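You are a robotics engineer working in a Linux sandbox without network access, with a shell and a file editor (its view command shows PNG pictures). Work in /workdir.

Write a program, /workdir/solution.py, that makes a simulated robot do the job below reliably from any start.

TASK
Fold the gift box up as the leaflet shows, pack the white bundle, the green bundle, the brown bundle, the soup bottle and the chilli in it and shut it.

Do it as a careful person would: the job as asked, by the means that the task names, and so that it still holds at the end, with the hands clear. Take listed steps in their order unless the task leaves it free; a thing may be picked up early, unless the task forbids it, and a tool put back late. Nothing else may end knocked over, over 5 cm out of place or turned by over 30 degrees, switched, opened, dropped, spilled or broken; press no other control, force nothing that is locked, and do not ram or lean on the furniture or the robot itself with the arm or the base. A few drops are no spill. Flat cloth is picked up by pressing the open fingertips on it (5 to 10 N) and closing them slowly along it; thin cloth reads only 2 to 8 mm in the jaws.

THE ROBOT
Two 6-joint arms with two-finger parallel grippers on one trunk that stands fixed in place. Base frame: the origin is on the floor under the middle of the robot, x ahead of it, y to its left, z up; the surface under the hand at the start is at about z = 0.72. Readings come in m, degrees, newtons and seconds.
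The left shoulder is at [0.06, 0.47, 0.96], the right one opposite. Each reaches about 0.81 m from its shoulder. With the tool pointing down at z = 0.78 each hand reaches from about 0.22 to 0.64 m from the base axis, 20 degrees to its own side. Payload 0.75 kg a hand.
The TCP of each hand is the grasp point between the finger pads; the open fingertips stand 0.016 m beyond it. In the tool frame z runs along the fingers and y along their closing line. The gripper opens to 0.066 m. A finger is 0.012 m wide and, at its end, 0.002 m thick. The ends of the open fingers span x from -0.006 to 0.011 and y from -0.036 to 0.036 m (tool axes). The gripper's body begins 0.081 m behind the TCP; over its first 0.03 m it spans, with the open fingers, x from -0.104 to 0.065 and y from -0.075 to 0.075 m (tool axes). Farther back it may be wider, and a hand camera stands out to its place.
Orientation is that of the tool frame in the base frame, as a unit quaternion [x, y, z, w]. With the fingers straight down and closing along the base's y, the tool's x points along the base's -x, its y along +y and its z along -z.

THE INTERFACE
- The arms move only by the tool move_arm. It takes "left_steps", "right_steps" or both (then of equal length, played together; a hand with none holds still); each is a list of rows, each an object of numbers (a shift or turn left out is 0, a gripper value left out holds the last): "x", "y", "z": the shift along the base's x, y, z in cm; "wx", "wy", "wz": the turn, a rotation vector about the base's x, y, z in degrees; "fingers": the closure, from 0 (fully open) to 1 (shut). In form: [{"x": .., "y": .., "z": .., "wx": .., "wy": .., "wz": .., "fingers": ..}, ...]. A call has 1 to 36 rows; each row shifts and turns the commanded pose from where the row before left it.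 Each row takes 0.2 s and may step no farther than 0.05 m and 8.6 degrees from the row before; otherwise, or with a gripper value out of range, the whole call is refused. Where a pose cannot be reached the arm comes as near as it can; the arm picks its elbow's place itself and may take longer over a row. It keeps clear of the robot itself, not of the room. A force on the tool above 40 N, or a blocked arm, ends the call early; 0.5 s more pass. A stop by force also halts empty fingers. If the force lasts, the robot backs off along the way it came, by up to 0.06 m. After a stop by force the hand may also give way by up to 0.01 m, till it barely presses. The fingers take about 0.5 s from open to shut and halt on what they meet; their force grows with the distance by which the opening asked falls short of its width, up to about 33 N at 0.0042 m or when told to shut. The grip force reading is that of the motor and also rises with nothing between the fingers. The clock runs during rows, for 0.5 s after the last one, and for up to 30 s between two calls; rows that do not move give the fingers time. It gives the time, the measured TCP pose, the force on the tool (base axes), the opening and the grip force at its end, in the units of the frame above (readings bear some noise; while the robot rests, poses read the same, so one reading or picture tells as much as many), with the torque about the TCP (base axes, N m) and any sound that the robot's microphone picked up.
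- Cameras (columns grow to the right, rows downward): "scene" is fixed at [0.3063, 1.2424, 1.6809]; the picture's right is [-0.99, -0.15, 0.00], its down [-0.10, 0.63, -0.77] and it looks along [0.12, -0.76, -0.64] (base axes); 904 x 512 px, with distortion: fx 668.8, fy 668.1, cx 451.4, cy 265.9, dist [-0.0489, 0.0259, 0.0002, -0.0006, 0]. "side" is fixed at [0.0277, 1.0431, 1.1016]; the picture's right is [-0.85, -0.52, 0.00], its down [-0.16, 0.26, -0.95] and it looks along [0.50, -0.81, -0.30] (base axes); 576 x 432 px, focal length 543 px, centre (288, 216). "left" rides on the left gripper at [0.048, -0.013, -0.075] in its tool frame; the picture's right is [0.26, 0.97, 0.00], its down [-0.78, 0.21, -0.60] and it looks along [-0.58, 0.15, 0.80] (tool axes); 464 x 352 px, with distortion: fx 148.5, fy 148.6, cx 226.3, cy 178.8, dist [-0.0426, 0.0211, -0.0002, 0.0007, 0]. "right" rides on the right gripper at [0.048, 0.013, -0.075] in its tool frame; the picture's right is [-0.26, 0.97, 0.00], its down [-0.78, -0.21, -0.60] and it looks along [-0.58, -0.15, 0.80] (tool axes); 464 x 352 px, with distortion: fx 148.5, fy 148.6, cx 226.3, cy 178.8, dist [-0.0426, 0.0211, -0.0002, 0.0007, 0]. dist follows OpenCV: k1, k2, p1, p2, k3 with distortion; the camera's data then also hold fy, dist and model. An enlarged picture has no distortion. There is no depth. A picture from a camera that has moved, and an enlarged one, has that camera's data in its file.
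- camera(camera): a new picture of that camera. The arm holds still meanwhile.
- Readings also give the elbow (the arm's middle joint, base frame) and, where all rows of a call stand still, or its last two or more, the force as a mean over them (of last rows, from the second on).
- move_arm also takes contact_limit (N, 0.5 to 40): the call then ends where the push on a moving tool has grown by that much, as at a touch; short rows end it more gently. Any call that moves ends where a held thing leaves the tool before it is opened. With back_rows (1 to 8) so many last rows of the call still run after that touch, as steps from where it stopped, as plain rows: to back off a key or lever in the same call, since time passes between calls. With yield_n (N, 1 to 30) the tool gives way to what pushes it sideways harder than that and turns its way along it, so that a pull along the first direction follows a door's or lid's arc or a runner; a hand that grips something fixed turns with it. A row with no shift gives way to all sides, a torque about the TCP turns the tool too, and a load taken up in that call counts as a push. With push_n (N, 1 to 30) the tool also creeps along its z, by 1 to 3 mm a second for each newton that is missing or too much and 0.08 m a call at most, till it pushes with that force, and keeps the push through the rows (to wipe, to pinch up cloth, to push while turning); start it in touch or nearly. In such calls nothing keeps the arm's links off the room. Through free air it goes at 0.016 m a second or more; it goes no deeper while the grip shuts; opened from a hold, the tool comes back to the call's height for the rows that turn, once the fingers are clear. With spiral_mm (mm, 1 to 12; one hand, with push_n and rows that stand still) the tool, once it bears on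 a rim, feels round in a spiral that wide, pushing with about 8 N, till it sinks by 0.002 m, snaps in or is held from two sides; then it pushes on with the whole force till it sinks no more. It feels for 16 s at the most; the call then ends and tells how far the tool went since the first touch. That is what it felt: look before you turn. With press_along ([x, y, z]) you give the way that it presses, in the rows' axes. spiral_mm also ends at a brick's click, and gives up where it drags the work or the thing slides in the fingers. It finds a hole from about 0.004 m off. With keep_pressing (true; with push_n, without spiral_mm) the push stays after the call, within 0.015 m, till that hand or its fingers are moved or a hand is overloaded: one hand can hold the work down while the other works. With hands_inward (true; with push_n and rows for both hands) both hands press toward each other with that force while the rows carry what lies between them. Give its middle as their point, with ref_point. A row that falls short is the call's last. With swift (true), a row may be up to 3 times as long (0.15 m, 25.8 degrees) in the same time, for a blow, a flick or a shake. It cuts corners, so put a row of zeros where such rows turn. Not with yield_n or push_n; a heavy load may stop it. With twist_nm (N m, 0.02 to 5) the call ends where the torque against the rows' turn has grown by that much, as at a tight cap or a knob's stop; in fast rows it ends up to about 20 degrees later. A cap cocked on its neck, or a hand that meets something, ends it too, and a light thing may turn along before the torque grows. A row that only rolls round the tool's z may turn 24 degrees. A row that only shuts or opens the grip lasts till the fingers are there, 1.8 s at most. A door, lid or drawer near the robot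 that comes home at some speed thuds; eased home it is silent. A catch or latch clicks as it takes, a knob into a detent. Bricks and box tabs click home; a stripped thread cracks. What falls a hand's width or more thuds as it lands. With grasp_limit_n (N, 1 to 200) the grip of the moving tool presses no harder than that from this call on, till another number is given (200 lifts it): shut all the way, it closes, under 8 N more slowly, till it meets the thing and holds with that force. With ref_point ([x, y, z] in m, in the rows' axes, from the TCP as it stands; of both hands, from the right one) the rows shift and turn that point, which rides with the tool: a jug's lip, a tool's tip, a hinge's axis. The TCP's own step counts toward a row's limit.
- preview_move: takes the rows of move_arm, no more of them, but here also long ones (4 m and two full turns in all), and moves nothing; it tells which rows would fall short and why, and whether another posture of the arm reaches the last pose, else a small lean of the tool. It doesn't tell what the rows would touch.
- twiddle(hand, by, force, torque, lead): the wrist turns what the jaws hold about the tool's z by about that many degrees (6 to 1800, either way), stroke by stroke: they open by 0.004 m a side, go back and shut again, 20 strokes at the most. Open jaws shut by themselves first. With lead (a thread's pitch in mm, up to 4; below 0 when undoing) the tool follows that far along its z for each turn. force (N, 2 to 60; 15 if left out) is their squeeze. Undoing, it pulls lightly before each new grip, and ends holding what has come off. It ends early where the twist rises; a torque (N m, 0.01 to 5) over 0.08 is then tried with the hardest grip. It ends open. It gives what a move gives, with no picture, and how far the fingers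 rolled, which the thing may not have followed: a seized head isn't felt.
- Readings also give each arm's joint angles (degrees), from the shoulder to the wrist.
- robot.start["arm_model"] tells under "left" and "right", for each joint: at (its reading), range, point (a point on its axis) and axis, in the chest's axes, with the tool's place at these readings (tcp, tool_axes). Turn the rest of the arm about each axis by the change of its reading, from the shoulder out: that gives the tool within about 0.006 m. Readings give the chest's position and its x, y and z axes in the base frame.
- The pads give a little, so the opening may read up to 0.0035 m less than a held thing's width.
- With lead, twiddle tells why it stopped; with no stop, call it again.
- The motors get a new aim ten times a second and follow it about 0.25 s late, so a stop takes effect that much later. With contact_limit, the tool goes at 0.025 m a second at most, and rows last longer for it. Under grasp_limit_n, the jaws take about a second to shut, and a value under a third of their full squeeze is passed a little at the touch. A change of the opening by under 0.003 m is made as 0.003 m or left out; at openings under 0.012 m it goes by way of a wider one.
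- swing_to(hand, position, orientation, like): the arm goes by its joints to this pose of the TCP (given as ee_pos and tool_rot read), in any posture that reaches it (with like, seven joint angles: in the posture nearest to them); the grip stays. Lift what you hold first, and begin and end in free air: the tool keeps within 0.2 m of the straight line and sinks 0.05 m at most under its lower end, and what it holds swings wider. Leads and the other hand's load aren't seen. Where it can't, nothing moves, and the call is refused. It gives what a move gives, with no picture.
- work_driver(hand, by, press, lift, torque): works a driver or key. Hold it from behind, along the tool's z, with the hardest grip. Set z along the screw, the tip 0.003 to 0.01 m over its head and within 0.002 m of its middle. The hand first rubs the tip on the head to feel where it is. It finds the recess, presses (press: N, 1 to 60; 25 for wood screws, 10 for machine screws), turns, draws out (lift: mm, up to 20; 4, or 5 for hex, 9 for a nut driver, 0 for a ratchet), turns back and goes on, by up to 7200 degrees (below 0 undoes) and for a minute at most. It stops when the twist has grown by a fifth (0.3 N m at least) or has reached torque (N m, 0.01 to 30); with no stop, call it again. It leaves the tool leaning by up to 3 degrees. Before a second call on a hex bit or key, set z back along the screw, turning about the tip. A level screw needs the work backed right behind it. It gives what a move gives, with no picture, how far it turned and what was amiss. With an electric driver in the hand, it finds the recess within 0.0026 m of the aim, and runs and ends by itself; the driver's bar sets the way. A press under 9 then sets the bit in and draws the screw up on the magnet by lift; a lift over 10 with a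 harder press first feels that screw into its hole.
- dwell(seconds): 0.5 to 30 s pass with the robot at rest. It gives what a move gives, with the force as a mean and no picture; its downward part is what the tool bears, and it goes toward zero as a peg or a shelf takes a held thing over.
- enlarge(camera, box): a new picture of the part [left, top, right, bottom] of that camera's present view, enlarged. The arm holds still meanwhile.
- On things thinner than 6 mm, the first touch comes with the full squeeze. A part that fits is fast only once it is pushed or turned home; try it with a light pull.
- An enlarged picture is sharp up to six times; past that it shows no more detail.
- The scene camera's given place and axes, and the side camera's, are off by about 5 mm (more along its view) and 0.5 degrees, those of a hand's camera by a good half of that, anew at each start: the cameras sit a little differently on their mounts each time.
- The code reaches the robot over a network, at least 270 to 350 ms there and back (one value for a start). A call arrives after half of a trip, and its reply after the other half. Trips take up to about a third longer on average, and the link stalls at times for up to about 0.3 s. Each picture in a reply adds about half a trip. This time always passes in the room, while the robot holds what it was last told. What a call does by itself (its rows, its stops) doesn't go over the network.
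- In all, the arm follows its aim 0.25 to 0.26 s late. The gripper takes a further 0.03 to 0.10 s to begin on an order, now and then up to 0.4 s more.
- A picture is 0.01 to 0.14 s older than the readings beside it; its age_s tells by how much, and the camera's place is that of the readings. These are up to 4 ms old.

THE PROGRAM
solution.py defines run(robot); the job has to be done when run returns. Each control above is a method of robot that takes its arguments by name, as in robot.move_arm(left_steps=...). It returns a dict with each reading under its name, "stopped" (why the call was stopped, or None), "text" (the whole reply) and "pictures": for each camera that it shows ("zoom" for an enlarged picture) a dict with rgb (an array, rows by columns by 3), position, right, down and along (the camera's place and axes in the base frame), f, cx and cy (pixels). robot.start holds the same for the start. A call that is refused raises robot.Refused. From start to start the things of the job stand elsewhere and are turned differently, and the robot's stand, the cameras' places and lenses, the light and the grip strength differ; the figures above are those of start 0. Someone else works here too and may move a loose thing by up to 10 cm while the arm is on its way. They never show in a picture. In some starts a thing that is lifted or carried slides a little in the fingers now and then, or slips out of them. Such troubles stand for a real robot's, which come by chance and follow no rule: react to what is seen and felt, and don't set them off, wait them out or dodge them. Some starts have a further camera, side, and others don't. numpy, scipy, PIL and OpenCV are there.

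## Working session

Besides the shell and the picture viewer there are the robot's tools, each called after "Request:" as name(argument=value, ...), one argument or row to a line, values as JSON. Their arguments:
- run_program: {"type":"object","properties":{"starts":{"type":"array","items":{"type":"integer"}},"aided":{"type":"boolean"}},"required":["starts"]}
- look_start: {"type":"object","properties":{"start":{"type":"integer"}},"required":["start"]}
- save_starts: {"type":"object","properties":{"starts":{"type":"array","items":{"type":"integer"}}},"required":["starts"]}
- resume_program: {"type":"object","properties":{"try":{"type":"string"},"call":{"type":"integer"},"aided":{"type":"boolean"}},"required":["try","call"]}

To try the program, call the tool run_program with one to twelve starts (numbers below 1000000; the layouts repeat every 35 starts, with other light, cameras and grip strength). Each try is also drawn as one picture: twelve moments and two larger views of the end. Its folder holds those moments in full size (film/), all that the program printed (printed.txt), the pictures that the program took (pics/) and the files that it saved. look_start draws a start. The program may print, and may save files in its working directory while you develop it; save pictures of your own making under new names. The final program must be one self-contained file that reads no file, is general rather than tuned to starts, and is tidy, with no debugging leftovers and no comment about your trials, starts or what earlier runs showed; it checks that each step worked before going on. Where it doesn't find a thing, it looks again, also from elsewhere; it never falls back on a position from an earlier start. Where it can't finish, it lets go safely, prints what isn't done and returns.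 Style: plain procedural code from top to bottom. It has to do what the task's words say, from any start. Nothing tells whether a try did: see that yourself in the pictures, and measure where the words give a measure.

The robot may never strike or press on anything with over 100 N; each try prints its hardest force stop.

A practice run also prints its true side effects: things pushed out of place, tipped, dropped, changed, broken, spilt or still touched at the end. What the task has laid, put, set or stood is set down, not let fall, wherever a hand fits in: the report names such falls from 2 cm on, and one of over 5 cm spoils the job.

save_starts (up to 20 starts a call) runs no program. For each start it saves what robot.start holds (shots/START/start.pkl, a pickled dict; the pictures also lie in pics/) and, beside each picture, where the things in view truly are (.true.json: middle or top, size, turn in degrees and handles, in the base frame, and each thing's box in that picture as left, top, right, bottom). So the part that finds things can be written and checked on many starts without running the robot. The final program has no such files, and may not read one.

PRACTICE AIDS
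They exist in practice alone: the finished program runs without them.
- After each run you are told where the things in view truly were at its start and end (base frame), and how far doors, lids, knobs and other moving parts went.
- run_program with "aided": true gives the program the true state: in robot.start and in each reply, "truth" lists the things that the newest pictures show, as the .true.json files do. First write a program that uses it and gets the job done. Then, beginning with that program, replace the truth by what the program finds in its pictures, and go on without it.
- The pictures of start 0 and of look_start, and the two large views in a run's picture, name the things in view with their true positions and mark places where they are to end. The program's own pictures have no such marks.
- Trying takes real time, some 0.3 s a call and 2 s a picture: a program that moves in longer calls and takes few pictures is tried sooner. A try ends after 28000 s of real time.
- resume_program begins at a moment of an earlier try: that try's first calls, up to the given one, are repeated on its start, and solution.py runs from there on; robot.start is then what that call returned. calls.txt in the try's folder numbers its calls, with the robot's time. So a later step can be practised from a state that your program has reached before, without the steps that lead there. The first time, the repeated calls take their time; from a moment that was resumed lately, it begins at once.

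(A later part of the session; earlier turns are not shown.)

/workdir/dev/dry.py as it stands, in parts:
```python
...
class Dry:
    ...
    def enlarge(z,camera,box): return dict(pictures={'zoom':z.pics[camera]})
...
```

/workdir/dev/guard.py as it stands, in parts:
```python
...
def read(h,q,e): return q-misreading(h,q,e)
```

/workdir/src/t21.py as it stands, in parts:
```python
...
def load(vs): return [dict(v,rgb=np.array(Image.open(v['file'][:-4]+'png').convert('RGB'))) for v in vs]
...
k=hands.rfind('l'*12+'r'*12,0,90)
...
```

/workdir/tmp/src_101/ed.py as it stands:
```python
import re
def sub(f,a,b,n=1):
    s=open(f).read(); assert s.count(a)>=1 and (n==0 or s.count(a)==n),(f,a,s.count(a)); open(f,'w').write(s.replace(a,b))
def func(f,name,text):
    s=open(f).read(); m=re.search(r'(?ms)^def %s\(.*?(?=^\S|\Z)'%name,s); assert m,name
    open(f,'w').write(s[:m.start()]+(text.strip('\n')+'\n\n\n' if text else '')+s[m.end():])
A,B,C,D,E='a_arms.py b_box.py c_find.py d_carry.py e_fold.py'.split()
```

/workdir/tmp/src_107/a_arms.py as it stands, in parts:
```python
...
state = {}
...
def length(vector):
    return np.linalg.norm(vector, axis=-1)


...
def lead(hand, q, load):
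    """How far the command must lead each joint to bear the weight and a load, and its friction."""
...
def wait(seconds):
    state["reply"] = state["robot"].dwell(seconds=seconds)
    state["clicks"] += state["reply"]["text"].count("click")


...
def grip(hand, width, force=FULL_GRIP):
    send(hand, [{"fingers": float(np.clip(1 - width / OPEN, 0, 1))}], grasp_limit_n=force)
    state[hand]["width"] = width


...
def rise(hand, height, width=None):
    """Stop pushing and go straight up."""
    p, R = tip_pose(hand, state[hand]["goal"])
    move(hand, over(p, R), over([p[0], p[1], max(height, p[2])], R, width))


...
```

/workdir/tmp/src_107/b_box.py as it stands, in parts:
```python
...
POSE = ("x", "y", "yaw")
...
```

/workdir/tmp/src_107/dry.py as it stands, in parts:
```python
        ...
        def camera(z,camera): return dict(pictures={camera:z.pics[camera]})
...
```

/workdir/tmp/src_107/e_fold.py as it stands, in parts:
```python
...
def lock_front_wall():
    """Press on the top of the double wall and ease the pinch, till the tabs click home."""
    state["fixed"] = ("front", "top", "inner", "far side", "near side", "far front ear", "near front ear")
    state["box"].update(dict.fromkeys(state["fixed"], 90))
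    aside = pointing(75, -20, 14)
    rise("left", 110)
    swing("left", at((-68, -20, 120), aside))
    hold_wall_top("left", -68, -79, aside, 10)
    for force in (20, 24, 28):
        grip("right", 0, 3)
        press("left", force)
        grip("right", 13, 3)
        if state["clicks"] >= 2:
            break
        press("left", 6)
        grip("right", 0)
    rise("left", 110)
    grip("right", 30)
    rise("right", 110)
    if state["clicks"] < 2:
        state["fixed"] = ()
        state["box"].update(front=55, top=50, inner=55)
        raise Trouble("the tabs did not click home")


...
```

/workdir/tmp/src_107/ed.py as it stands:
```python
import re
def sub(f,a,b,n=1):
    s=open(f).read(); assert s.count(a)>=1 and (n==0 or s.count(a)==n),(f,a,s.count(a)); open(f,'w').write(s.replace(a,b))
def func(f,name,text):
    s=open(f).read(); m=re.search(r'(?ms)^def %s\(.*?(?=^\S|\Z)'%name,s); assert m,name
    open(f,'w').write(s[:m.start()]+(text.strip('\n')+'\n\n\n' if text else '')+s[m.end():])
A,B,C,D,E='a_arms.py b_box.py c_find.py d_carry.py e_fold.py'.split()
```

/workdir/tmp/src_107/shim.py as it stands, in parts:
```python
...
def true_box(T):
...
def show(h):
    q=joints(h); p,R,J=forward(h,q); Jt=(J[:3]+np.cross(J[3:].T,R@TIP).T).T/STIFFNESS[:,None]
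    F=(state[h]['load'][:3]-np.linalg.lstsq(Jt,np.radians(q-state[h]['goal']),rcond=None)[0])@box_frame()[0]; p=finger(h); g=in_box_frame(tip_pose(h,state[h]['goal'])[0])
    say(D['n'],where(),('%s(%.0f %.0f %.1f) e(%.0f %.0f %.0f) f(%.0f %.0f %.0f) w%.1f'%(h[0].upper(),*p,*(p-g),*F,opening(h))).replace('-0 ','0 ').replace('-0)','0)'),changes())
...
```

```bash
cd /workdir && cp tmp/final_107.py solution.py; cut -c1-200 runs/112*/out.txt; ls runs/112*/pics | grep zoom
```

```text
start {'Fr': 90.0, 'To': 70.0, 'In': 110.1, 'FS': 88.4, 'NS': 88.4} 0
4 main:15 R(61 -79 22.7) e(0 0 0) f(0 0 0) w8.5 [379,-26,1,t0] Fr90 To70 In110 FS88 FBE82 FFE90 NS88 NBE84 NFE90
eased {'Fr': 90.0, 'To': 70.0, 'In': 110.1, 'FS': 88.4, 'NS': 88.4} 0
6 main:16 L(-66 -75 58.8) e(1 1 1) f(1 -2 -26) w0.0 
pressed {'Fr': 90.4, 'To': 69.8, 'In': 110.3, 'FS': 88.4, 'NS': 88.4} 0
waited {'Fr': 90.4, 'To': 70.2, 'In': 109.9, 'FS': 88.4, 'NS': 88.4} 0
11 ! ['heard: click, click']
11 main:18 R(60 -79 22.7) e(0 0 0) f(0 0 0) w13.3 To81 In98 FS89 NS89
opened {'Fr': 90.5, 'To': 81.4, 'In': 97.8, 'FS': 88.9, 'NS': 88.9} 2
waited {'Fr': 90.5, 'To': 85.2, 'In': 95.2, 'FS': 89.0, 'NS': 89.0} 2
16 main:21 R(60 -79 22.7) e(-1 0 0) f(0 0 0) w8.5 [380,-26,1,t0] To87 In94
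pinched {'Fr': 90.5, 'To': 87.0, 'In': 93.5, 'FS': 89.1, 'NS': 89.1} 2
18 main:22 R(61 -78 22.1) e(1 1 -1) f(-1 -1 1) w12.9 To88 In92
opened {'Fr': 90.5, 'To': 88.8, 'In': 91.7, 'FS': 89.2, 'NS': 89.2} 2
20 main:21 R(61 -78 22.1) e(1 1 -1) f(-1 -1 1) w8.5 [379,-26,1,t0] To89 In91
pinched {'Fr': 90.5, 'To': 89.4, 'In': 91.1, 'FS': 89.2, 'NS': 89.2} 2
22 main:22 R(61 -78 22.1) e(1 1 -1) f(-1 -1 1) w12.9 To90
opened {'Fr': 90.5, 'To': 89.5, 'In': 90.9, 'FS': 89.2, 'NS': 89.2} 2
24 main:23 L(-66 -73 56.6) e(0 0 1) f(0 -1 -31) w0.0 To91 In90
pressed 30 {'Fr': 90.5, 'To': 91.1, 'In': 89.3, 'FS': 89.4, 'NS': 89.4} 2
left up {'Fr': 89.5, 'To': 90.9, 'In': 88.4, 'FS': 89.5, 'NS': 89.5} 2
28 main:25 R(61 -78 22.1) e(1 1 -1) f(-1 -1 1) w8.1 [379,-25,0,t0] FS90 NS90
pinched hard {'Fr': 89.9, 'To': 90.9, 'In': 89.7, 'FS': 89.5, 'NS': 89.5} 2
30 main:26 R(61 -78 22.1) e(0 1 1) f(0 0 -9) w8.1 
right 8 {'Fr': 89.8, 'To': 90.9, 'In': 89.7, 'FS': 89.5, 'NS': 89.5} 2
32 main:27 R(62 -77 22.0) e(1 0 1) f(0 0 -16) w8.1 [379,-24,0,t0]
right 16 {'Fr': 89.6, 'To': 90.9, 'In': 89.7, 'FS': 89.5, 'NS': 89.5} 2
34 main:28 R(63 -76 23.9) e(2 1 3) f(0 0 -2) w8.5 [381,-23,1,t0]
35 main:29 R(65 -74 26.2) e(4 3 5) f(0 0 -4) w30.3 To89
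released {'Fr': 89.5, 'To': 88.9, 'In': 90.3, 'FS': 89.5, 'NS': 89.5} 2
DONE 38 t1328 {'x': 381, 'y': -23, 'yaw': 1, 'Fr': 90, 'To': 89, 'In': 90, 'FS': 90, 'FBE': 82, 'FFE': 90, 'NS': 90, 'NBE': 84, 'NFE': 90}
585_zoom.json
585_zoom.png
591_zoom.json
591_zoom.png
598_zoom.json
598_zoom.png
621_zoom.json
621_zoom.png
```

```bash
cd /workdir && python3 - <<'E'
import pickle,glob,numpy as np,re
np.set_printoptions(suppress=True,precision=1)
for f in sorted(glob.glob('runs/*/out.txt')):
    L=[l for l in open(f) if re.match(r'\d+ (lock_fron|main):\d+ L\(-[67]\d -[78]\d',l)]
    if not L: continue
    try: S=pickle.load(open(f[:-7]+'snaps.pkl','rb'))
    except Exception: continue
    o=[]
    for l in L:
        n=int(l.split()[0])
        if n in S:
            s=pickle.loads(S[n])[0]
            try: F=np.linalg.norm(s['left']['load'][:3])
            except Exception: continue
            if F>15: o.append('%d>%.0f %s'%(round(F),np.linalg.norm(s['reply']['left_contact_force']),''.join(re.findall(r'To\d+',l))))
    if o: print(f[5:-8],*o[:4],end=' | ')
E
```

```text
062_start10 17>16  20>18 To73 23>23 To74 26>30 To78 | 063_start10 16>16  20>21  | 065_start0 20>19 To85 | 065_start2 20>19 To84 | 065_start4 20>19 To84 | 065_start5 20>22 To85 | 065_start7 20>22  | 065_start8 20>22 To86 | 068_start1 20>21 To73 | 068_start11 20>19 To85 | 068_start12 20>23 To85 | 068_start13 20>21 To87 | 068_start14 20>19 To84 | 068_start6 20>19 To84 | 069_start10 20>20  | 069_start16 20>21 To84 | 069_start17 20>19 To83 | 069_start18 20>19 To83 | 069_start19 20>22 To88 | 069_start35 20>20 To89 | 069_start37 20>18  | 069_start39 20>19 To84 | 069_start40 20>21 To84 | 069_start9 20>19 To84 | 074_start15 20>19  | 075_start15 20>18 To80 | 075_start17 20>22  24>21 To71 | 075_start3 20>17  | 075_start36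 20>17 To80 | 075_start38 20>18  | 075_start41 20>17 To80 | 075_start42 20>22  | 075_start43 20>17  | 075_start46 20>16 To80 | 075_start47 20>17  | 075_start48 20>18 To84 | 075_start49 20>16 To81 | 077_start17 20>15 To80 | 078_start15 20>17 To73 | 079_start17 20>18 To62 24>26  | 080_start44 20>21  | 080_start45 20>18 To82 | 080_start50 20>17 To80 | 080_start51 20>19 To85 | 080_start52 20>19 To64 24>23 To72 | 080_start53 20>19 To83 | 080_start54 20>16 To82 | 080_start70 20>15 To80 | 080_start72 20>17  | 080_start74 20>19 To85 | 080_start75 20>18  | 080_start76 20>17 To81 | 086_start1000 20>21 To77 | 086_start10144 20>16  | 086_start11160 20>18 To80 | 086_start12176 20>17  | 086_start2016 20>22 To85 | 086_start3032 20>15 To80 | 086_start4048 20>15 To84 | 086_start5064 20>22 To90 | 086_start6080 20>15 To81 | 086_start7096 20>17  | 086_start8112 20>19 To63 24>25  | 086_start9128 20>16 To76 | 090_start3265 20>16  | 094_start14030 20>20 To88 | 094_start16002 20>16 To85 | 094_start20018 20>20 To63 24>23 To73 | 094_start24011 20>20 To85 | 108_start71029 20>20  | 112_start71029 24>27  30>34 To91 | 
```

```bash
cd /workdir && python3 - <<'E'
import glob,re
for f in sorted(glob.glob('runs/0[89]*/out.txt')):
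    L=[l for l in open(f) if re.match(r'\d+ lock_fron',l)]
    if not L: continue
    t=re.findall(r'To(\d+)',' '.join(L)); e=re.findall(r' To(\d+)',open(f).read())
    print(f[5:-8],'>'.join(t),'end',e[-1],end=' | ')
E
grep -n "def lock_front_wall" -A26 src/e_fold.py | head -5; for r in 094_start20018 094_start16002 086_start8112; do echo; echo $r; grep -E "lock_fron|click|hold_wall:8 L" runs/$r/out.txt | cut -c1-130; done
```

```text
080_start44 89 end 89 | 080_start45 82>86 end 86 | 080_start50 77>80>83 end 83 | 080_start51 85>89>90 end 89 | 080_start52 60>64>69>67>70>72>79 end 79 | 080_start53 80>83>88 end 88 | 080_start54 82>86 end 86 | 080_start70 77>80>85 end 85 | 080_start72 82 end 82 | 080_start74 85>89>90 end 90 | 080_start75 86 end 86 | 080_start76 80>81>85 end 85 | 086_start1000 77>89 end 89 | 086_start10144 84>85 end 85 | 086_start11160 75>80>83>84 end 84 | 086_start12176 80>83>84 end 84 | 086_start2016 85>89>90 end 90 | 086_start3032 76>80>85 end 85 | 086_start4048 75>84>86 end 86 | 086_start5064 90>92 end 92 | 086_start6080 76>81>86>87 end 87 | 086_start7096 85 end 85 | 086_start8112 60>63>69>68>70>79 end 79 | 086_start9128 76>86 end 86 | 090_start3265 84>85 end 85 | 094_start14030 80>88>91 end 83 | 094_start16002 80>85>87>88 end 82 | 094_start20018 60>63>69>70>73>79 end 46 | 094_start24011 80>85>90 end 83 | 279:def lock_front_wall():
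280-    """Press on the top of the double wall and ease the pinch, till the tabs click home."""
281-    state["fixed"] = ("front", "top", "inner", "far side", "near side", "far front ear", "near front ear")
282-    state["box"].update(dict.fromkeys(state["fixed"], 90))
283-    aside = pointing(75, -20, 14)

094_start20018
547 hold_wall:8 L(-68 -79 61.5) e(0 1 1) f(1 -2 -12) w0.0 [413,-24,0,t0]
548 lock_fron:9 R(59 -79 21.1) e(1 -3 0) f(0 1 0) w9.1 To60
549 lock_fron:10 L(-69 -78 61.3) e(-1 1 1) f(1 -2 -22) w0.0 [412,-24,0,t0] To63 In116
550 lock_fron:11 R(58 -78 21.2) e(0 -2 0) f(1 1 -1) w13.1 [413,-24,-1,t0] To69 In106
551 lock_fron:14 L(-69 -77 60.7) e(0 0 1) f(0 -1 -7) w0.0 
552 lock_fron:15 R(58 -78 21.3) e(0 -2 0) f(1 1 -1) w8.2 [412,-24,-1,t0] To70 In110 FS88 NS88
553 lock_fron:9 R(58 -77 22.6) e(0 -1 2) f(1 1 -2) w9.1 [412,-23,0,t1]
554 lock_fron:10 L(-70 -75 60.3) e(-1 2 1) f(2 -4 -27) w0.0 [412,-21,0,t0] To73 In108
555 ! ['heard: click, click']
555 lock_fron:11 R(59 -75 22.3) e(1 1 2) f(0 0 -1) w13.1 [411,-21,0,t0] To79 In100 FS89 NS89
557 lock_fron:17 R(58 -77 22.5) e(0 -1 2) f(1 1 -2) w30.2 

094_start16002
528 hold_wall:8 L(-66 -80 59.7) e(0 0 1) f(0 -1 -11) w0.0 
529 ! ['heard: click, click']
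529 lock_fron:9 R(61 -77 21.7) e(1 0 1) f(0 0 -1) w9.0 To80 In100
530 lock_fron:10 L(-67 -76 58.7) e(0 4 0) f(1 -2 -22) w0.0 [393,-18,0,t0] To85 In96
531 lock_fron:11 R(59 -76 20.1) e(-1 1 0) f(0 0 0) w13.3 To87 In92
533 lock_fron:17 R(60 -76 20.0) e(0 1 0) f(0 0 0) w30.4 [392,-18,0,t0] To88 In91

086_start8112
488 hold_wall:8 L(-67 -80 62.4) e(0 0 1) f(0 -1 -11) w0.0 
489 lock_fron:6 R(61 -79 22.4) e(1 -2 0) f(1 1 -1) w9.0 To60
490 lock_fron:7 L(-68 -79 62.0) e(-1 1 1) f(1 -2 -22) w0.0 [393,-21,1,t0] To63 In117
491 lock_fron:8 R(60 -78 22.9) e(0 -1 1) f(1 1 -1) w13.1 [393,-22,1,t0] To69 In106
492 lock_fron:11 L(-68 -77 61.6) e(0 1 1) f(1 -2 -8) w0.0 [393,-21,0,t0] To68
493 lock_fron:12 R(60 -78 23.2) e(0 -1 1) f(1 1 -2) w8.5 [392,-21,1,t0] To70 In110
494 lock_fron:6 R(60 -78 23.3) e(0 -1 1) f(1 1 -2) w8.5 
495 lock_fron:7 L(-69 -76 61.3) e(-1 1 1) f(1 -1 -26) w0.0 [392,-20,1,t0]
496 ! ['heard: click, click']
496 lock_fron:8 R(61 -78 23.6) e(1 0 1) f(1 1 -2) w13.5 [391,-19,1,t0] To79 In100 FS89 NS89
498 lock_fron:14 R(60 -78 23.5) e(0 -1 1) f(1 1 -2) w30.4 
```

```bash
cd /workdir/src && python3 - <<'E'
from ed import *
sub('e_fold.py','''def lock_front_wall():''','''def seat_tabs(force):
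    """The tabs click before they are all the way down: press harder, but well short of a stop by force."""
    while force < 33 and length(state["reply"]["left_contact_force"]) < 29:
        force += 3
        press("left", force)
    wait(5)


def lock_front_wall():''')
sub('e_fold.py','''        if state["clicks"] >= 2:
            break
''','''        if state["clicks"] >= 2:
            seat_tabs(force)
            break
''')
E
cat > x_top.py <<'E'
def main():
    global press
    r=state['robot']
    for h,c in pickle.load(open('/workdir/tmp/cal_107_start71029.pkl','rb')).items(): state[h].update(c)
    def log(tag):
        r.camera(camera='scene'); T=D['truth']
        say(tag,{SHORT.get(k,k):round(float(v),1) for k,v in true_box(T).items() if k in('front','top','inner','far side','near side')},state['clicks'],state['reply']['left_contact_force'])
    log('start'); wait(0.5)
    b=true_box(D['truth']); state['box']={k:b[k] for k in POSE}; state['box']['x']+=5.5; state['box']['y']-=5.4; state['box']['yaw']-=1
    L=state['left']; L['load']=np.r_[0,0,-24.,0,0,0]; L['command']=L['goal']+lead('left',L['goal'],L['load'])[0]
    p0=press
    def press(h,f): p0(h,f); say(f,state['reply']['left_contact_force'])
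    seat_tabs(24); log('seated')
    rise("left", 110); log('left up')
    grip("right", 30); rise("right", 110); log('released')
    wait(30); log('later')
E
./mk x_top.py
```

```text
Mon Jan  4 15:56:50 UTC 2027
```

Request:
resume_program(
  try="107_start71029",
  call=527,
  aided=true,
)

```text
start 71029: the program ran to its end; ended at 1334 s after 12 calls; force stops 0; side effects: none; picture: runs/113_start71029/film.png
truly, at the start (base frame, m): gift box middle [0.36, 0.316, 0.721], turned 21.0 degrees; white bundle middle [0.363, 0.026, 0.73], turned -13.0 degrees; gift box inside top [0.359, 0.317, 0.723], turned 21.0 degrees; green bundle middle [0.319, -0.107, 0.73], turned -16.0 degrees; brown bundle middle [0.432, -0.242, 0.73], turned 18.0 degrees; soup bottle middle [0.512, -0.068, 0.732], turned 67.0 degrees; chilli middle [0.581, -0.08, 0.733], turned -174.0 degrees; gift box front wall middle [0.399, 0.215, 0.721], turned to -0.0 degrees (shut 90.0, open 0.0); gift box wall top middle [0.41, 0.187, 0.721], turned to -0.0 degrees (shut 90.0, open 0.0); gift box inner wall middle [0.42, 0.159, 0.721], turned to -0.0 degrees (shut 90.0, open 0.0); gift box left front ear middle [0.279, 0.17, 0.721], turned to -0.0 degrees (shut 90.0, open 0.0); gift box left side middle [0.24, 0.27, 0.721], turned to 0.0 degrees (shut 90.0, open 0.0); gift box right front ear middle [0.518, 0.261, 0.721], turned to -0.0 degrees (shut 90.0, open 0.0); gift box right side middle [0.48, 0.362, 0.721], turned to 0.0 degrees (shut 90.0, open 0.0); gift box back wall middle [0.321, 0.417, 0.721], turned to -0.0 degrees (shut 90.0, open 0.0); gift box left back ear middle [0.202, 0.37, 0.721], turned to 0.0 degrees (shut 90.0, open 0.0)
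truly, at the end (base frame, m): gift box middle [0.378, -0.024, 0.722], turned 0.0 degrees; white bundle middle [0.431, -0.541, 0.73], turned -89.0 degrees; gift box inside top [0.378, -0.023, 0.723], turned 0.0 degrees; green bundle middle [0.372, -0.549, 0.73], turned -90.0 degrees; brown bundle middle [0.309, -0.55, 0.73], turned 91.0 degrees; soup bottle middle [0.491, -0.546, 0.732], turned 90.0 degrees; chilli middle [0.536, -0.472, 0.733], turned -145.0 degrees; gift box left front ear middle [0.307, -0.103, 0.748], turned to 89.6 degrees (shut 90.0, open 0.0); gift box wall top middle [0.379, -0.103, 0.774], turned to 91.2 degrees (shut 90.0, open 0.0); gift box left side middle [0.277, -0.025, 0.748], turned to 89.6 degrees (shut 90.0, open 0.0); gift box inner wall middle [0.379, -0.099, 0.748], turned to 88.1 degrees (shut 90.0, open 0.0); gift box front wall middle [0.379, -0.106, 0.748], turned to 89.5 degrees (shut 90.0, open 0.0); gift box right side middle [0.48, -0.024, 0.748], turned to 89.6 degrees (shut 90.0, open 0.0); gift box left back ear middle [0.306, 0.057, 0.748], turned to 83.6 degrees (shut 90.0, open 0.0); gift box right back ear middle [0.451, 0.058, 0.748], turned to 82.2 degrees (shut 90.0, open 0.0); gift box back wall middle [0.378, 0.084, 0.721], turned to -0.0 degrees (shut 90.0, open 0.0)
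truly, parts that move: gift box front wall turns from 90 (shut) to 0 (open) degrees: -0 at the start, -0 to 90.5 on the way, 89.5 at the end; gift box wall top turns from 90 (shut) to 0 (open) degrees: -0 at the start, -0 to 92 on the way, 91.2 at the end; gift box inner wall turns from 90 (shut) to 0 (open) degrees: -0 at the start, -0 to 99.7 on the way, 88.1 at the end; gift box left front ear turns from 90 (shut) to 0 (open) degrees: -0 at the start, -0 to 90.1 on the way, 89.6 at the end; gift box left side turns from 90 (shut) to 0 (open) degrees: 0 at the start, 0 to 89.6 on the way, 89.6 at the end; gift box right front ear turns from 90 (shut) to 0 (open) degrees: -0 at the start, -0 to -0 on the way, -0 at the end; gift box right side turns from 90 (shut) to 0 (open) degrees: 0 at the start, 0 to 89.6 on the way, 89.6 at the end; gift box back wall turns from 90 (shut) to 0 (open) degrees: -0 at the start, -0 to -0 on the way, -0 at the end
```

```bash
cd /workdir && cp tmp/final_107.py solution.py; cut -c1-200 runs/113*/out.txt; python3 - <<'E'
import json,glob,os
d='runs/107_start67016'
calls=[l.split() for l in open(d+'/calls.txt')]
print(' '.join(c[0]+':'+c[1]+('' if c[3]=='move_arm' else c[3][0]) for c in calls[-110:]))
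E
```

```text
start {'Fr': 90.5, 'To': 79.4, 'In': 99.7, 'FS': 88.8, 'NS': 88.8} 0 [2.3, -1.9, 22.9]
3 seat_tabs:4 L(-66 -74 57.5) e(0 0 1) f(0 -1 -29) w0.0 [379,-26,1,t0] Fr90 To82 In98 FS89 FBE82 NS89 NBE84 NFE90
27 [0.8, -3.3, 32.3]
seated {'Fr': 90.5, 'To': 92.0, 'In': 88.4, 'FS': 89.5, 'NS': 89.5} 0 [2.9, -2.9, 30.9]
left up {'Fr': 89.5, 'To': 91.2, 'In': 88.1, 'FS': 89.6, 'NS': 89.6} 0 [0.1, -0.8, -2.2]
8 main:14 R(60 -79 22.7) e(0 0 0) f(0 0 0) w30.3 [378,-24,0,t0] To91 In88 FS90 NS90
released {'Fr': 89.5, 'To': 91.2, 'In': 88.1, 'FS': 89.6, 'NS': 89.6} 0 [-0.2, -1.5, -1.8]
later {'Fr': 89.5, 'To': 91.2, 'In': 88.1, 'FS': 89.6, 'NS': 89.6} 0 [-0.2, -1.8, -1.6]
DONE 12 t1334 {'x': 378, 'y': -24, 'yaw': 0, 'Fr': 90, 'To': 91, 'In': 88, 'Ba': 0, 'FS': 90, 'FBE': 82, 'NS': 90, 'NBE': 84, 'NFE': 90}
828:1896.9c 829:1898.5d 830:1899.0c 831:1900.5 832:1907.0 833:1908.4d 834:1908.8c 835:1911.0 836:1913.2 837:1914.6 838:1917.6 839:1921.0 840:1926.3 841:1929.3 842:1930.5 843:1932.0 844:1934.0 845:1935.6 846:1938.0 847:1942.3 848:1943.5 849:1944.9 850:1946.1 851:1947.6 852:1948.8 853:1950.2 854:1951.4 855:1952.8 856:1954.1 857:1955.5 858:1956.8 859:1958.3 860:1959.5 861:1960.9 862:1962.1 863:1964.5 864:1966.1 865:1968.0 866:1969.8 867:1977.8 868:1979.2 869:1990.1d 870:1994.7 871:1996.0d 872:1996.3c 873:1997.7 874:1998.7 875:2000.1 876:2001.5 877:2002.7 878:2003.7 879:2005.1 880:2008.9 881:2010.3 882:2013.5 883:2014.8d 884:2015.1c 885:2018.1 886:2019.4d 887:2019.7c 888:2022.0 889:2024.2 890:2025.6 891:2028.3 892:2029.7 893:2031.2 894:2033.0 895:2034.4 896:2035.8 897:2037.2d 898:2037.5c 899:2039.7 900:2042.0 901:2043.4 902:2046.4 903:2049.7 904:2054.9 905:2057.7 906:2059.0 907:2060.4 908:2062.2 909:2063.8 910:2066.2 911:2070.4 912:2071.9 913:2073.2 914:2074.4 915:2075.8 916:2077.1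 917:2078.5 918:2079.7 919:2081.2 920:2082.6 921:2084.0 922:2085.3 923:2086.8 924:2088.0 925:2089.4 926:2090.6 927:2092.9 928:2094.5 929:2096.4 930:2098.2 931:2106.3 932:2107.6 933:2118.4d 934:2123.1 935:2124.4d 936:2124.9c 937:2129.1
```

```bash
cd /workdir && python3 src/t21.py 107_start67016 | tail -5; cat > src/x_peek.py <<'E'
def main():
    r=state['robot']
    for h,c in pickle.load(open('/workdir/tmp/cal_107_start67016.pkl','rb')).items(): state[h].update(c)
    for t in (0,5,25,30,30):
        if t: wait(t)
        P=r.camera(camera='scene')['pictures']['scene']; T=D['now']
        b=true_box(D['truth']); b.update(true_box(T))
        say(t,{k[9:]:v['now'] for k,v in T.items() if 'now' in v},T.get('gift box lid',{}).get('pivot'),T.get('gift box lid',{}).get('centre'))
        if not t:
            state['box']={k:b[k] for k in POSE}
            show('left'); show('right')
            c=np.array([b['x']/1000,b['y']/1000,0.77])-P['position']; z=c@P['along']
            x,y=P['cx']+P['f']*(c@P['right'])/z,P['cy']+P['f']*(c@P['down'])/z
            r.enlarge(camera='scene',box=[int(x-90),int(y-51),int(x+90),int(y+51)]); r.camera(camera='right')
            say({k[9:]:v['now'] for k,v in D['now'].items() if 'now' in v})
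E
cd src && ./mk x_peek.py
```

```text
{'x': np.float64(380.8300491148474), 'y': np.float64(386.5470190697324), 'yaw': np.float64(34.30472192923282)} [12]
{'x': np.float64(394.68093322635866), 'y': np.float64(84.51876027194845), 'yaw': np.float64(5.256336204889823)} [12, 24]
left [-0.15  0.04  0.31  1.48 -0.95  3.33  0.16  1.27  1.48  1.64  0.23 -1.6  -2.66  0.1  -0.11 -0.07]
right [ 0.46 -0.18 -0.35 -2.68  0.66 -0.05 -0.73 -1.01 -0.45  0.86  2.1  -0.05 -3.03  0.19 -0.17  0.06]
1.0039369066279096
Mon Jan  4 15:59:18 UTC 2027
```

Request:
resume_program(
  try="107_start67016",
  call=865,
  aided=true,
)

```text
start 67016: the program ran to its end; ended at 2065 s after 11 calls; force stops 0; side effects: gift box back is still touched; gift box lid is still touched; picture: runs/114_start67016/film.png
truly, at the start (base frame, m): gift box middle [0.378, 0.389, 0.721], turned 34.0 degrees; white bundle middle [0.371, 0.118, 0.73], turned -17.0 degrees; gift box inside top [0.377, 0.391, 0.723], turned 34.0 degrees; green bundle middle [0.275, 0.032, 0.73], turned -5.0 degrees; brown bundle middle [0.32, -0.131, 0.73], turned 10.0 degrees; soup bottle middle [0.532, -0.007, 0.732], turned 10.0 degrees; chilli middle [0.518, 0.16, 0.733], turned -131.0 degrees; gift box back wall middle [0.317, 0.479, 0.721], turned to -0.0 degrees (shut 90.0, open 0.0); gift box right side middle [0.484, 0.461, 0.721], turned to 0.0 degrees (shut 90.0, open 0.0); gift box right back ear middle [0.423, 0.55, 0.721], turned to 0.0 degrees (shut 90.0, open 0.0); gift box left side middle [0.272, 0.317, 0.721], turned to 0.0 degrees (shut 90.0, open 0.0); gift box left back ear middle [0.211, 0.407, 0.721], turned to 0.0 degrees (shut 90.0, open 0.0); gift box left front ear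 middle [0.332, 0.229, 0.721], turned to -0.0 degrees (shut 90.0, open 0.0); gift box lid middle [0.259, 0.564, 0.721], turned to -0.0 degrees (shut 90.0, open 0.0); gift box front wall middle [0.439, 0.3, 0.721], turned to -0.0 degrees (shut 90.0, open 0.0); gift box wall top middle [0.455, 0.275, 0.721], turned to -0.0 degrees (shut 90.0, open 0.0)
truly, at the end (base frame, m): gift box middle [0.4, -0.14, 0.721], turned 0.0 degrees; white bundle middle [0.399, -0.195, 0.733], turned 0.0 degrees; gift box inside top [0.4, -0.139, 0.723], turned 0.0 degrees; green bundle middle [0.401, -0.16, 0.733], turned -1.0 degrees; brown bundle middle [0.401, -0.129, 0.733], turned 179.0 degrees; soup bottle middle [0.428, -0.091, 0.735], turned -1.0 degrees; chilli middle [0.348, -0.082, 0.736], turned -44.0 degrees; gift box back wall middle [0.4, -0.05, 0.747], turned to 71.1 degrees (shut 90.0, open 0.0); gift box wall top middle [0.399, -0.219, 0.775], turned to 86.4 degrees (shut 90.0, open 0.0); gift box lid middle [0.4, -0.063, 0.845], turned to 34.8 degrees (shut 90.0, open 0.0); gift box right back ear middle [0.473, -0.062, 0.749], turned to 88.2 degrees (shut 90.0, open 0.0); gift box left back ear middle [0.328, -0.061, 0.748], turned to 88.2 degrees (shut 90.0, open 0.0); gift box inner wall middle [0.399, -0.215, 0.749], turned to 92.8 degrees (shut 90.0, open 0.0); gift box front wall middle [0.399, -0.222, 0.748], turned to 89.5 degrees (shut 90.0, open 0.0); gift box right front ear middle [0.472, -0.219, 0.749], turned to 89.6 degrees (shut 90.0, open 0.0); gift box left front ear middle [0.327, -0.218, 0.748], turned to 89.6 degrees (shut 90.0, open 0.0)
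truly, parts that move: gift box back wall turns from 90 (shut) to 0 (open) degrees: -0 at the start, -1.1 to 90.5 on the way, 71.1 at the end; gift box right side turns from 90 (shut) to 0 (open) degrees: 0 at the start, 0 to 160.5 on the way, 89 at the end; gift box right back ear turns from 90 (shut) to 0 (open) degrees: 0 at the start, -76.9 to 154 on the way, 88.2 at the end; gift box left side turns from 90 (shut) to 0 (open) degrees: 0 at the start, 0 to 150.5 on the way, 89.2 at the end; gift box left back ear turns from 90 (shut) to 0 (open) degrees: 0 at the start, -43.4 to 156.8 on the way, 88.2 at the end; gift box left front ear turns from 90 (shut) to 0 (open) degrees: -0 at the start, -43.5 to 157.7 on the way, 89.6 at the end; gift box lid turns from 90 (shut) to 0 (open) degrees: -0 at the start, -0.7 to 54.5 on the way, 34.8 at the end; gift box front wall turns from 90 (shut) to 0 (open) degrees: -0 at the start, -0.1 to 90.5 on the way, 89.5 at the end
```

Request:
resume_program(
  try="107_start67016",
  call=866,
  aided=true,
)

```text
start 67016: the program ran to its end; ended at 2067 s after 11 calls; force stops 0; side effects: gift box lid is still touched; picture: runs/115_start67016/film.png
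truly, at the start (base frame, m): gift box middle [0.378, 0.389, 0.721], turned 34.0 degrees; white bundle middle [0.371, 0.118, 0.73], turned -17.0 degrees; gift box inside top [0.377, 0.391, 0.723], turned 34.0 degrees; green bundle middle [0.275, 0.032, 0.73], turned -5.0 degrees; brown bundle middle [0.32, -0.131, 0.73], turned 10.0 degrees; soup bottle middle [0.532, -0.007, 0.732], turned 10.0 degrees; chilli middle [0.518, 0.16, 0.733], turned -131.0 degrees; gift box back wall middle [0.317, 0.479, 0.721], turned to -0.0 degrees (shut 90.0, open 0.0); gift box right side middle [0.484, 0.461, 0.721], turned to 0.0 degrees (shut 90.0, open 0.0); gift box right back ear middle [0.423, 0.55, 0.721], turned to 0.0 degrees (shut 90.0, open 0.0); gift box left side middle [0.272, 0.317, 0.721], turned to 0.0 degrees (shut 90.0, open 0.0); gift box left back ear middle [0.211, 0.407, 0.721], turned to 0.0 degrees (shut 90.0, open 0.0); gift box left front ear middle [0.332, 0.229, 0.721], turned to -0.0 degrees (shut 90.0, open 0.0); gift box lid middle [0.259, 0.564, 0.721], turned to -0.0 degrees (shut 90.0, open 0.0); gift box front wall middle [0.439, 0.3, 0.721], turned to -0.0 degrees (shut 90.0, open 0.0); gift box wall top middle [0.455, 0.275, 0.721], turned to -0.0 degrees (shut 90.0, open 0.0)
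truly, at the end (base frame, m): gift box middle [0.4, -0.14, 0.721], turned 0.0 degrees; white bundle middle [0.399, -0.195, 0.733], turned 0.0 degrees; gift box inside top [0.4, -0.139, 0.723], turned 0.0 degrees; green bundle middle [0.401, -0.16, 0.733], turned -1.0 degrees; brown bundle middle [0.401, -0.129, 0.733], turned 179.0 degrees; soup bottle middle [0.428, -0.091, 0.735], turned -1.0 degrees; chilli middle [0.348, -0.082, 0.736], turned -44.0 degrees; gift box lid middle [0.4, -0.051, 0.845], turned to 34.1 degrees (shut 90.0, open 0.0); gift box wall top middle [0.399, -0.219, 0.775], turned to 86.4 degrees (shut 90.0, open 0.0); gift box inner wall middle [0.399, -0.215, 0.749], turned to 92.8 degrees (shut 90.0, open 0.0); gift box front wall middle [0.399, -0.222, 0.748], turned to 89.5 degrees (shut 90.0, open 0.0); gift box lid flap middle [0.4, -0.084, 0.93], turned to 53.6 degrees (shut 90.0, open 0.0); gift box right lid wing middle [0.496, -0.072, 0.845], turned to 93.0 degrees (shut 90.0, open 0.0); gift box back wall middle [0.4, -0.048, 0.746], turned to 66.0 degrees (shut 90.0, open 0.0); gift box left lid wing middle [0.304, -0.071, 0.845], turned to 91.0 degrees (shut 90.0, open 0.0); gift box right back ear middle [0.473, -0.062, 0.749], turned to 87.8 degrees (shut 90.0, open 0.0)
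truly, parts that move: gift box back wall turns from 90 (shut) to 0 (open) degrees: -0 at the start, -0 to 71 on the way, 66 at the end; gift box right side turns from 90 (shut) to 0 (open) degrees: 0 at the start, 0 to 0 on the way, 0 at the end; gift box right back ear turns from 90 (shut) to 0 (open) degrees: 0 at the start, 0 to 88.2 on the way, 87.8 at the end; gift box left side turns from 90 (shut) to 0 (open) degrees: 0 at the start, 0 to 0 on the way, 0 at the end; gift box left back ear turns from 90 (shut) to 0 (open) degrees: 0 at the start, 0 to 88.2 on the way, 88.2 at the end; gift box left front ear turns from 90 (shut) to 0 (open) degrees: -0 at the start, -0 to -0 on the way, -0 at the end; gift box lid turns from 90 (shut) to 0 (open) degrees: -0 at the start, -0 to 34.7 on the way, 34.1 at the end; gift box front wall turns from 90 (shut) to 0 (open) degrees: -0 at the start, -0 to 89.5 on the way, 89.5 at the end
```

Request:
resume_program(
  try="107_start67016",
  call=937,
  aided=true,
)

```text
start 67016: the program ran to its end; ended at 2226 s after 11 calls; force stops 0; side effects: none; picture: runs/116_start67016/film.png
truly, at the start (base frame, m): gift box middle [0.378, 0.389, 0.721], turned 34.0 degrees; white bundle middle [0.371, 0.118, 0.73], turned -17.0 degrees; gift box inside top [0.377, 0.391, 0.723], turned 34.0 degrees; green bundle middle [0.275, 0.032, 0.73], turned -5.0 degrees; brown bundle middle [0.32, -0.131, 0.73], turned 10.0 degrees; soup bottle middle [0.532, -0.007, 0.732], turned 10.0 degrees; chilli middle [0.518, 0.16, 0.733], turned -131.0 degrees; gift box back wall middle [0.317, 0.479, 0.721], turned to -0.0 degrees (shut 90.0, open 0.0); gift box right side middle [0.484, 0.461, 0.721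], turned to 0.0 degrees (shut 90.0, open 0.0); gift box right back ear middle [0.423, 0.55, 0.721], turned to 0.0 degrees (shut 90.0, open 0.0); gift box left side middle [0.272, 0.317, 0.721], turned to 0.0 degrees (shut 90.0, open 0.0); gift box left back ear middle [0.211, 0.407, 0.721], turned to 0.0 degrees (shut 90.0, open 0.0); gift box left front ear middle [0.332, 0.229, 0.721], turned to -0.0 degrees (shut 90.0, open 0.0); gift box lid middle [0.259, 0.564, 0.721], turned to -0.0 degrees (shut 90.0, open 0.0); gift box front wall middle [0.439, 0.3, 0.721], turned to -0.0 degrees (shut 90.0, open 0.0); gift box wall top middle [0.455, 0.275, 0.721], turned to -0.0 degrees (shut 90.0, open 0.0)
truly, at the end (base frame, m): gift box middle [0.401, -0.053, 0.721], turned 2.0 degrees; gift box inside top [0.401, -0.052, 0.723], turned 2.0 degrees; gift box wall top middle [0.403, -0.132, 0.775], turned to 86.3 degrees (shut 90.0, open 0.0); gift box front wall middle [0.403, -0.135, 0.748], turned to 89.5 degrees (shut 90.0, open 0.0); gift box inner wall middle [0.403, -0.128, 0.749], turned to 92.9 degrees (shut 90.0, open 0.0); gift box lid flap middle [0.403, -0.124, 0.748], turned to 87.7 degrees (shut 90.0, open 0.0); gift box right front ear middle [0.475, -0.129, 0.748], turned to 89.6 degrees (shut 90.0, open 0.0); gift box lid middle [0.4, -0.048, 0.772], turned to 92.4 degrees (shut 90.0, open 0.0); gift box left lid wing middle [0.304, -0.053, 0.752], turned to 90.9 degrees (shut 90.0, open 0.0); gift box left side middle [0.299, -0.056, 0.748], turned to 89.4 degrees (shut 90.0, open 0.0); gift box right lid wing middle [0.496, -0.047, 0.752], turned to 92.9 degrees (shut 90.0, open 0.0); gift box right side middle [0.502, -0.05, 0.748], turned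 to 89.4 degrees (shut 90.0, open 0.0); leaflet middle [0.668, 0.438, 0.853], turned -80.0 degrees; gift box left back ear middle [0.326, 0.023, 0.748], turned to 89.6 degrees (shut 90.0, open 0.0); gift box back wall middle [0.398, 0.029, 0.748], turned to 89.4 degrees (shut 90.0, open 0.0); gift box right back ear middle [0.471, 0.027, 0.748], turned to 89.6 degrees (shut 90.0, open 0.0)
truly, parts that move: gift box back wall turns from 90 (shut) to 0 (open) degrees: -0 at the start, -0 to 90.5 on the way, 89.4 at the end; gift box right side turns from 90 (shut) to 0 (open) degrees: 0 at the start, 0 to 89.4 on the way, 89.4 at the end; gift box right back ear turns from 90 (shut) to 0 (open) degrees: 0 at the start, 0 to 90 on the way, 89.6 at the end; gift box left side turns from 90 (shut) to 0 (open) degrees: 0 at the start, 0 to 89.4 on the way, 89.4 at the end; gift box left back ear turns from 90 (shut) to 0 (open) degrees: 0 at the start, 0 to 90 on the way, 89.6 at the end; gift box left front ear turns from 90 (shut) to 0 (open) degrees: -0 at the start, -0 to -0 on the way, -0 at the end; gift box lid turns from 90 (shut) to 0 (open) degrees: -0 at the start, -0 to 92.4 on the way, 92.4 at the end; gift box front wall turns from 90 (shut) to 0 (open) degrees: -0 at the start, -0 to 90.5 on the way, 89.5 at the end
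```

```bash
cd /workdir && cp tmp/final_107.py solution.py; for d in runs/11[456]*; do echo $d; cut -c1-420 $d/out.txt | grep -v DONE | tr -d "'"; done
```

```text
runs/114_start67016
0 {back wall: 71.1, wall top: 86.4, lid: 34.8, right back ear: 88.2, left back ear: 88.3, inner wall: 92.8, front wall: 89.5, right front ear: 89.6, left front ear: 89.6} [0.4, -0.041, 0.772] [0.4, -0.062, 0.845]
1 main:10 L(1 131 45.4) e(0 0 0) f(0 0 0) w66.0 [400,-140,0,t0] Fr90 To86 In93 Ba71 Li35 FBE88 FFE90 NBE88 NFE90
1 main:10 R(-4 -77 118.9) e(0 0 0) f(0 0 0) w0.0 
{back wall: 71.1, wall top: 86.4, lid: 34.8, right back ear: 88.2, left back ear: 88.3, inner wall: 92.8, front wall: 89.5, right front ear: 89.6, left front ear: 89.6}
5 {back wall: 71.1, wall top: 86.4, lid: 34.8, right back ear: 88.2, left back ear: 88.3, inner wall: 92.8, front wall: 89.5, right front ear: 89.6, left front ear: 89.6} [0.4, -0.041, 0.772] [0.4, -0.062, 0.845]
25 {back wall: 71.1, wall top: 86.4, lid: 34.8, right back ear: 88.2, left back ear: 88.3, inner wall: 92.8, front wall: 89.5, right front ear: 89.6, left front ear: 89.6} [0.4, -0.042, 0.772] [0.4, -0.062, 0.845]
30 {back wall: 71.1, wall top: 86.4, lid: 34.8, right back ear: 88.2, left back ear: 88.2, inner wall: 92.8, front wall: 89.5, right front ear: 89.6, left front ear: 89.6} [0.4, -0.042, 0.772] [0.4, -0.063, 0.845]
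30 {back wall: 71.1, wall top: 86.4, lid: 34.8, right back ear: 88.2, left back ear: 88.2, inner wall: 92.8, front wall: 89.5, right front ear: 89.6, left front ear: 89.6} [0.4, -0.042, 0.772] [0.4, -0.063, 0.845]
runs/115_start67016
0 {lid: 34.1, wall top: 86.4, inner wall: 92.8, front wall: 89.5, lid flap: 53.6, right lid wing: 93.0, back wall: 66.0, left lid wing: 91.0, right back ear: 87.8} [0.4, -0.037, 0.77] [0.4, -0.05, 0.845]
1 main:10 L(2 126 119.7) e(0 0 0) f(0 0 0) w66.0 [400,-140,0,t0] Fr90 To86 In93 Ba66 Li34 Fl54 FBE88 FW93 NW91
1 main:10 R(-4 -77 118.9) e(0 0 0) f(0 0 0) w0.0 
{lid: 34.1, wall top: 86.4, inner wall: 92.8, front wall: 89.5, lid flap: 53.6, right lid wing: 93.0, back wall: 66.0, left lid wing: 91.0, right back ear: 87.8}
5 {lid: 34.1, wall top: 86.4, inner wall: 92.8, front wall: 89.5, lid flap: 53.6, right lid wing: 93.0, back wall: 66.0, left lid wing: 91.0, right back ear: 87.8} [0.4, -0.037, 0.77] [0.4, -0.05, 0.845]
25 {lid: 34.1, wall top: 86.4, inner wall: 92.8, front wall: 89.5, lid flap: 53.6, right lid wing: 93.0, back wall: 66.0, left lid wing: 91.0, right back ear: 87.8} [0.4, -0.037, 0.77] [0.4, -0.05, 0.845]
30 {lid: 34.1, wall top: 86.4, inner wall: 92.8, front wall: 89.5, lid flap: 53.6, right lid wing: 93.0, back wall: 66.0, left lid wing: 91.0, right back ear: 87.8} [0.4, -0.037, 0.77] [0.4, -0.051, 0.845]
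30 {lid: 34.1, wall top: 86.4, inner wall: 92.8, front wall: 89.5, lid flap: 53.6, right lid wing: 93.0, back wall: 66.0, left lid wing: 91.0, right back ear: 87.8} [0.4, -0.037, 0.77] [0.4, -0.051, 0.845]
runs/116_start67016
0 {wall top: 86.3, front wall: 89.5, inner wall: 92.9, lid flap: 87.7, right front ear: 89.6, lid: 92.4, left lid wing: 90.9, left side: 89.4, right lid wing: 92.9} [0.398, 0.029, 0.774] [0.4, -0.048, 0.772]
1 main:10 L(-27 416 170.8) e(0 0 0) f(0 0 0) w65.7 [401,-53,2,t0] Fr90 To86 In93 Li92 Fl88 FFE90 FW93 NS89 NW91 Ba89
1 main:10 R(-50 -246 169.7) e(0 0 0) f(0 0 0) w65.7 
{wall top: 86.3, front wall: 89.5, inner wall: 92.9, lid flap: 87.7, right front ear: 89.6, lid: 92.4, left lid wing: 90.9, left side: 89.4, right lid wing: 92.9, right side: 89.4, left back ear: 89.6, back wall: 89.4, right back ear: 89.6}
5 {wall top: 86.3, front wall: 89.5, inner wall: 92.9, lid flap: 87.7, right front ear: 89.6, lid: 92.4, left lid wing: 90.9, left side: 89.4, right lid wing: 92.9, right side: 89.4, left back ear: 89.6, back wall: 89.4, right back ear: 89.6} [0.398, 0.029, 0.774] [0.4, -0.048, 0.772]
25 {wall top: 86.3, front wall: 89.5, inner wall: 92.9, lid flap: 87.7, right front ear: 89.6, lid: 92.4, left lid wing: 90.9, left side: 89.4, right lid wing: 92.9, right side: 89.4, left back ear: 89.6, back wall: 89.4, right back ear: 89.6} [0.398, 0.029, 0.774] [0.4, -0.048, 0.772]
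30 {wall top: 86.3, front wall: 89.5, inner wall: 92.9, lid flap: 87.7, right front ear: 89.6, lid: 92.4, left lid wing: 90.9, left side: 89.4, right lid wing: 92.9, right side: 89.4, left back ear: 89.6, back wall: 89.4, right back ear: 89.6} [0.398, 0.029, 0.774] [0.4, -0.048, 0.772]
30 {wall top: 86.3, front wall: 89.5, inner wall: 92.9, lid flap: 87.7, right front ear: 89.6, lid: 92.4, left lid wing: 90.9, left side: 89.4, right lid wing: 92.9, right side: 89.4, left back ear: 89.6, back wall: 89.4, right back ear: 89.6} [0.398, 0.029, 0.774] [0.4, -0.048, 0.772]
```

```bash
cd /workdir/src && ./mk && cd .. && diff tmp/final_107.py solution.py; cp solution.py tmp/final_117.py; rm -rf tmp/src_117; cp -r src tmp/src_117; md5sum solution.py; python3 -c "
print([next(n for n in range(72000+1000*i,73000+1000*i) if n%35==l) for i,l in enumerate([17,27,33,14,0,5,9,13,19,22,24,31])])"
```

```text
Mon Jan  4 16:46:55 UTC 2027
1415a1416,1423
> def seat_tabs(force):
>     """The tabs click before they are all the way down: press harder, but well short of a stop by force."""
>     while force < 33 and length(state["reply"]["left_contact_force"]) < 29:
>         force += 3
>         press("left", force)
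>     wait(5)
> 
> 
1428a1437
>             seat_tabs(force)
f2f15bf23e114b1c8b9aa1369e74c1f3  solution.py
[72012, 73002, 74023, 75019, 76020, 77005, 78024, 79008, 80029, 81012, 82029, 83016]
```

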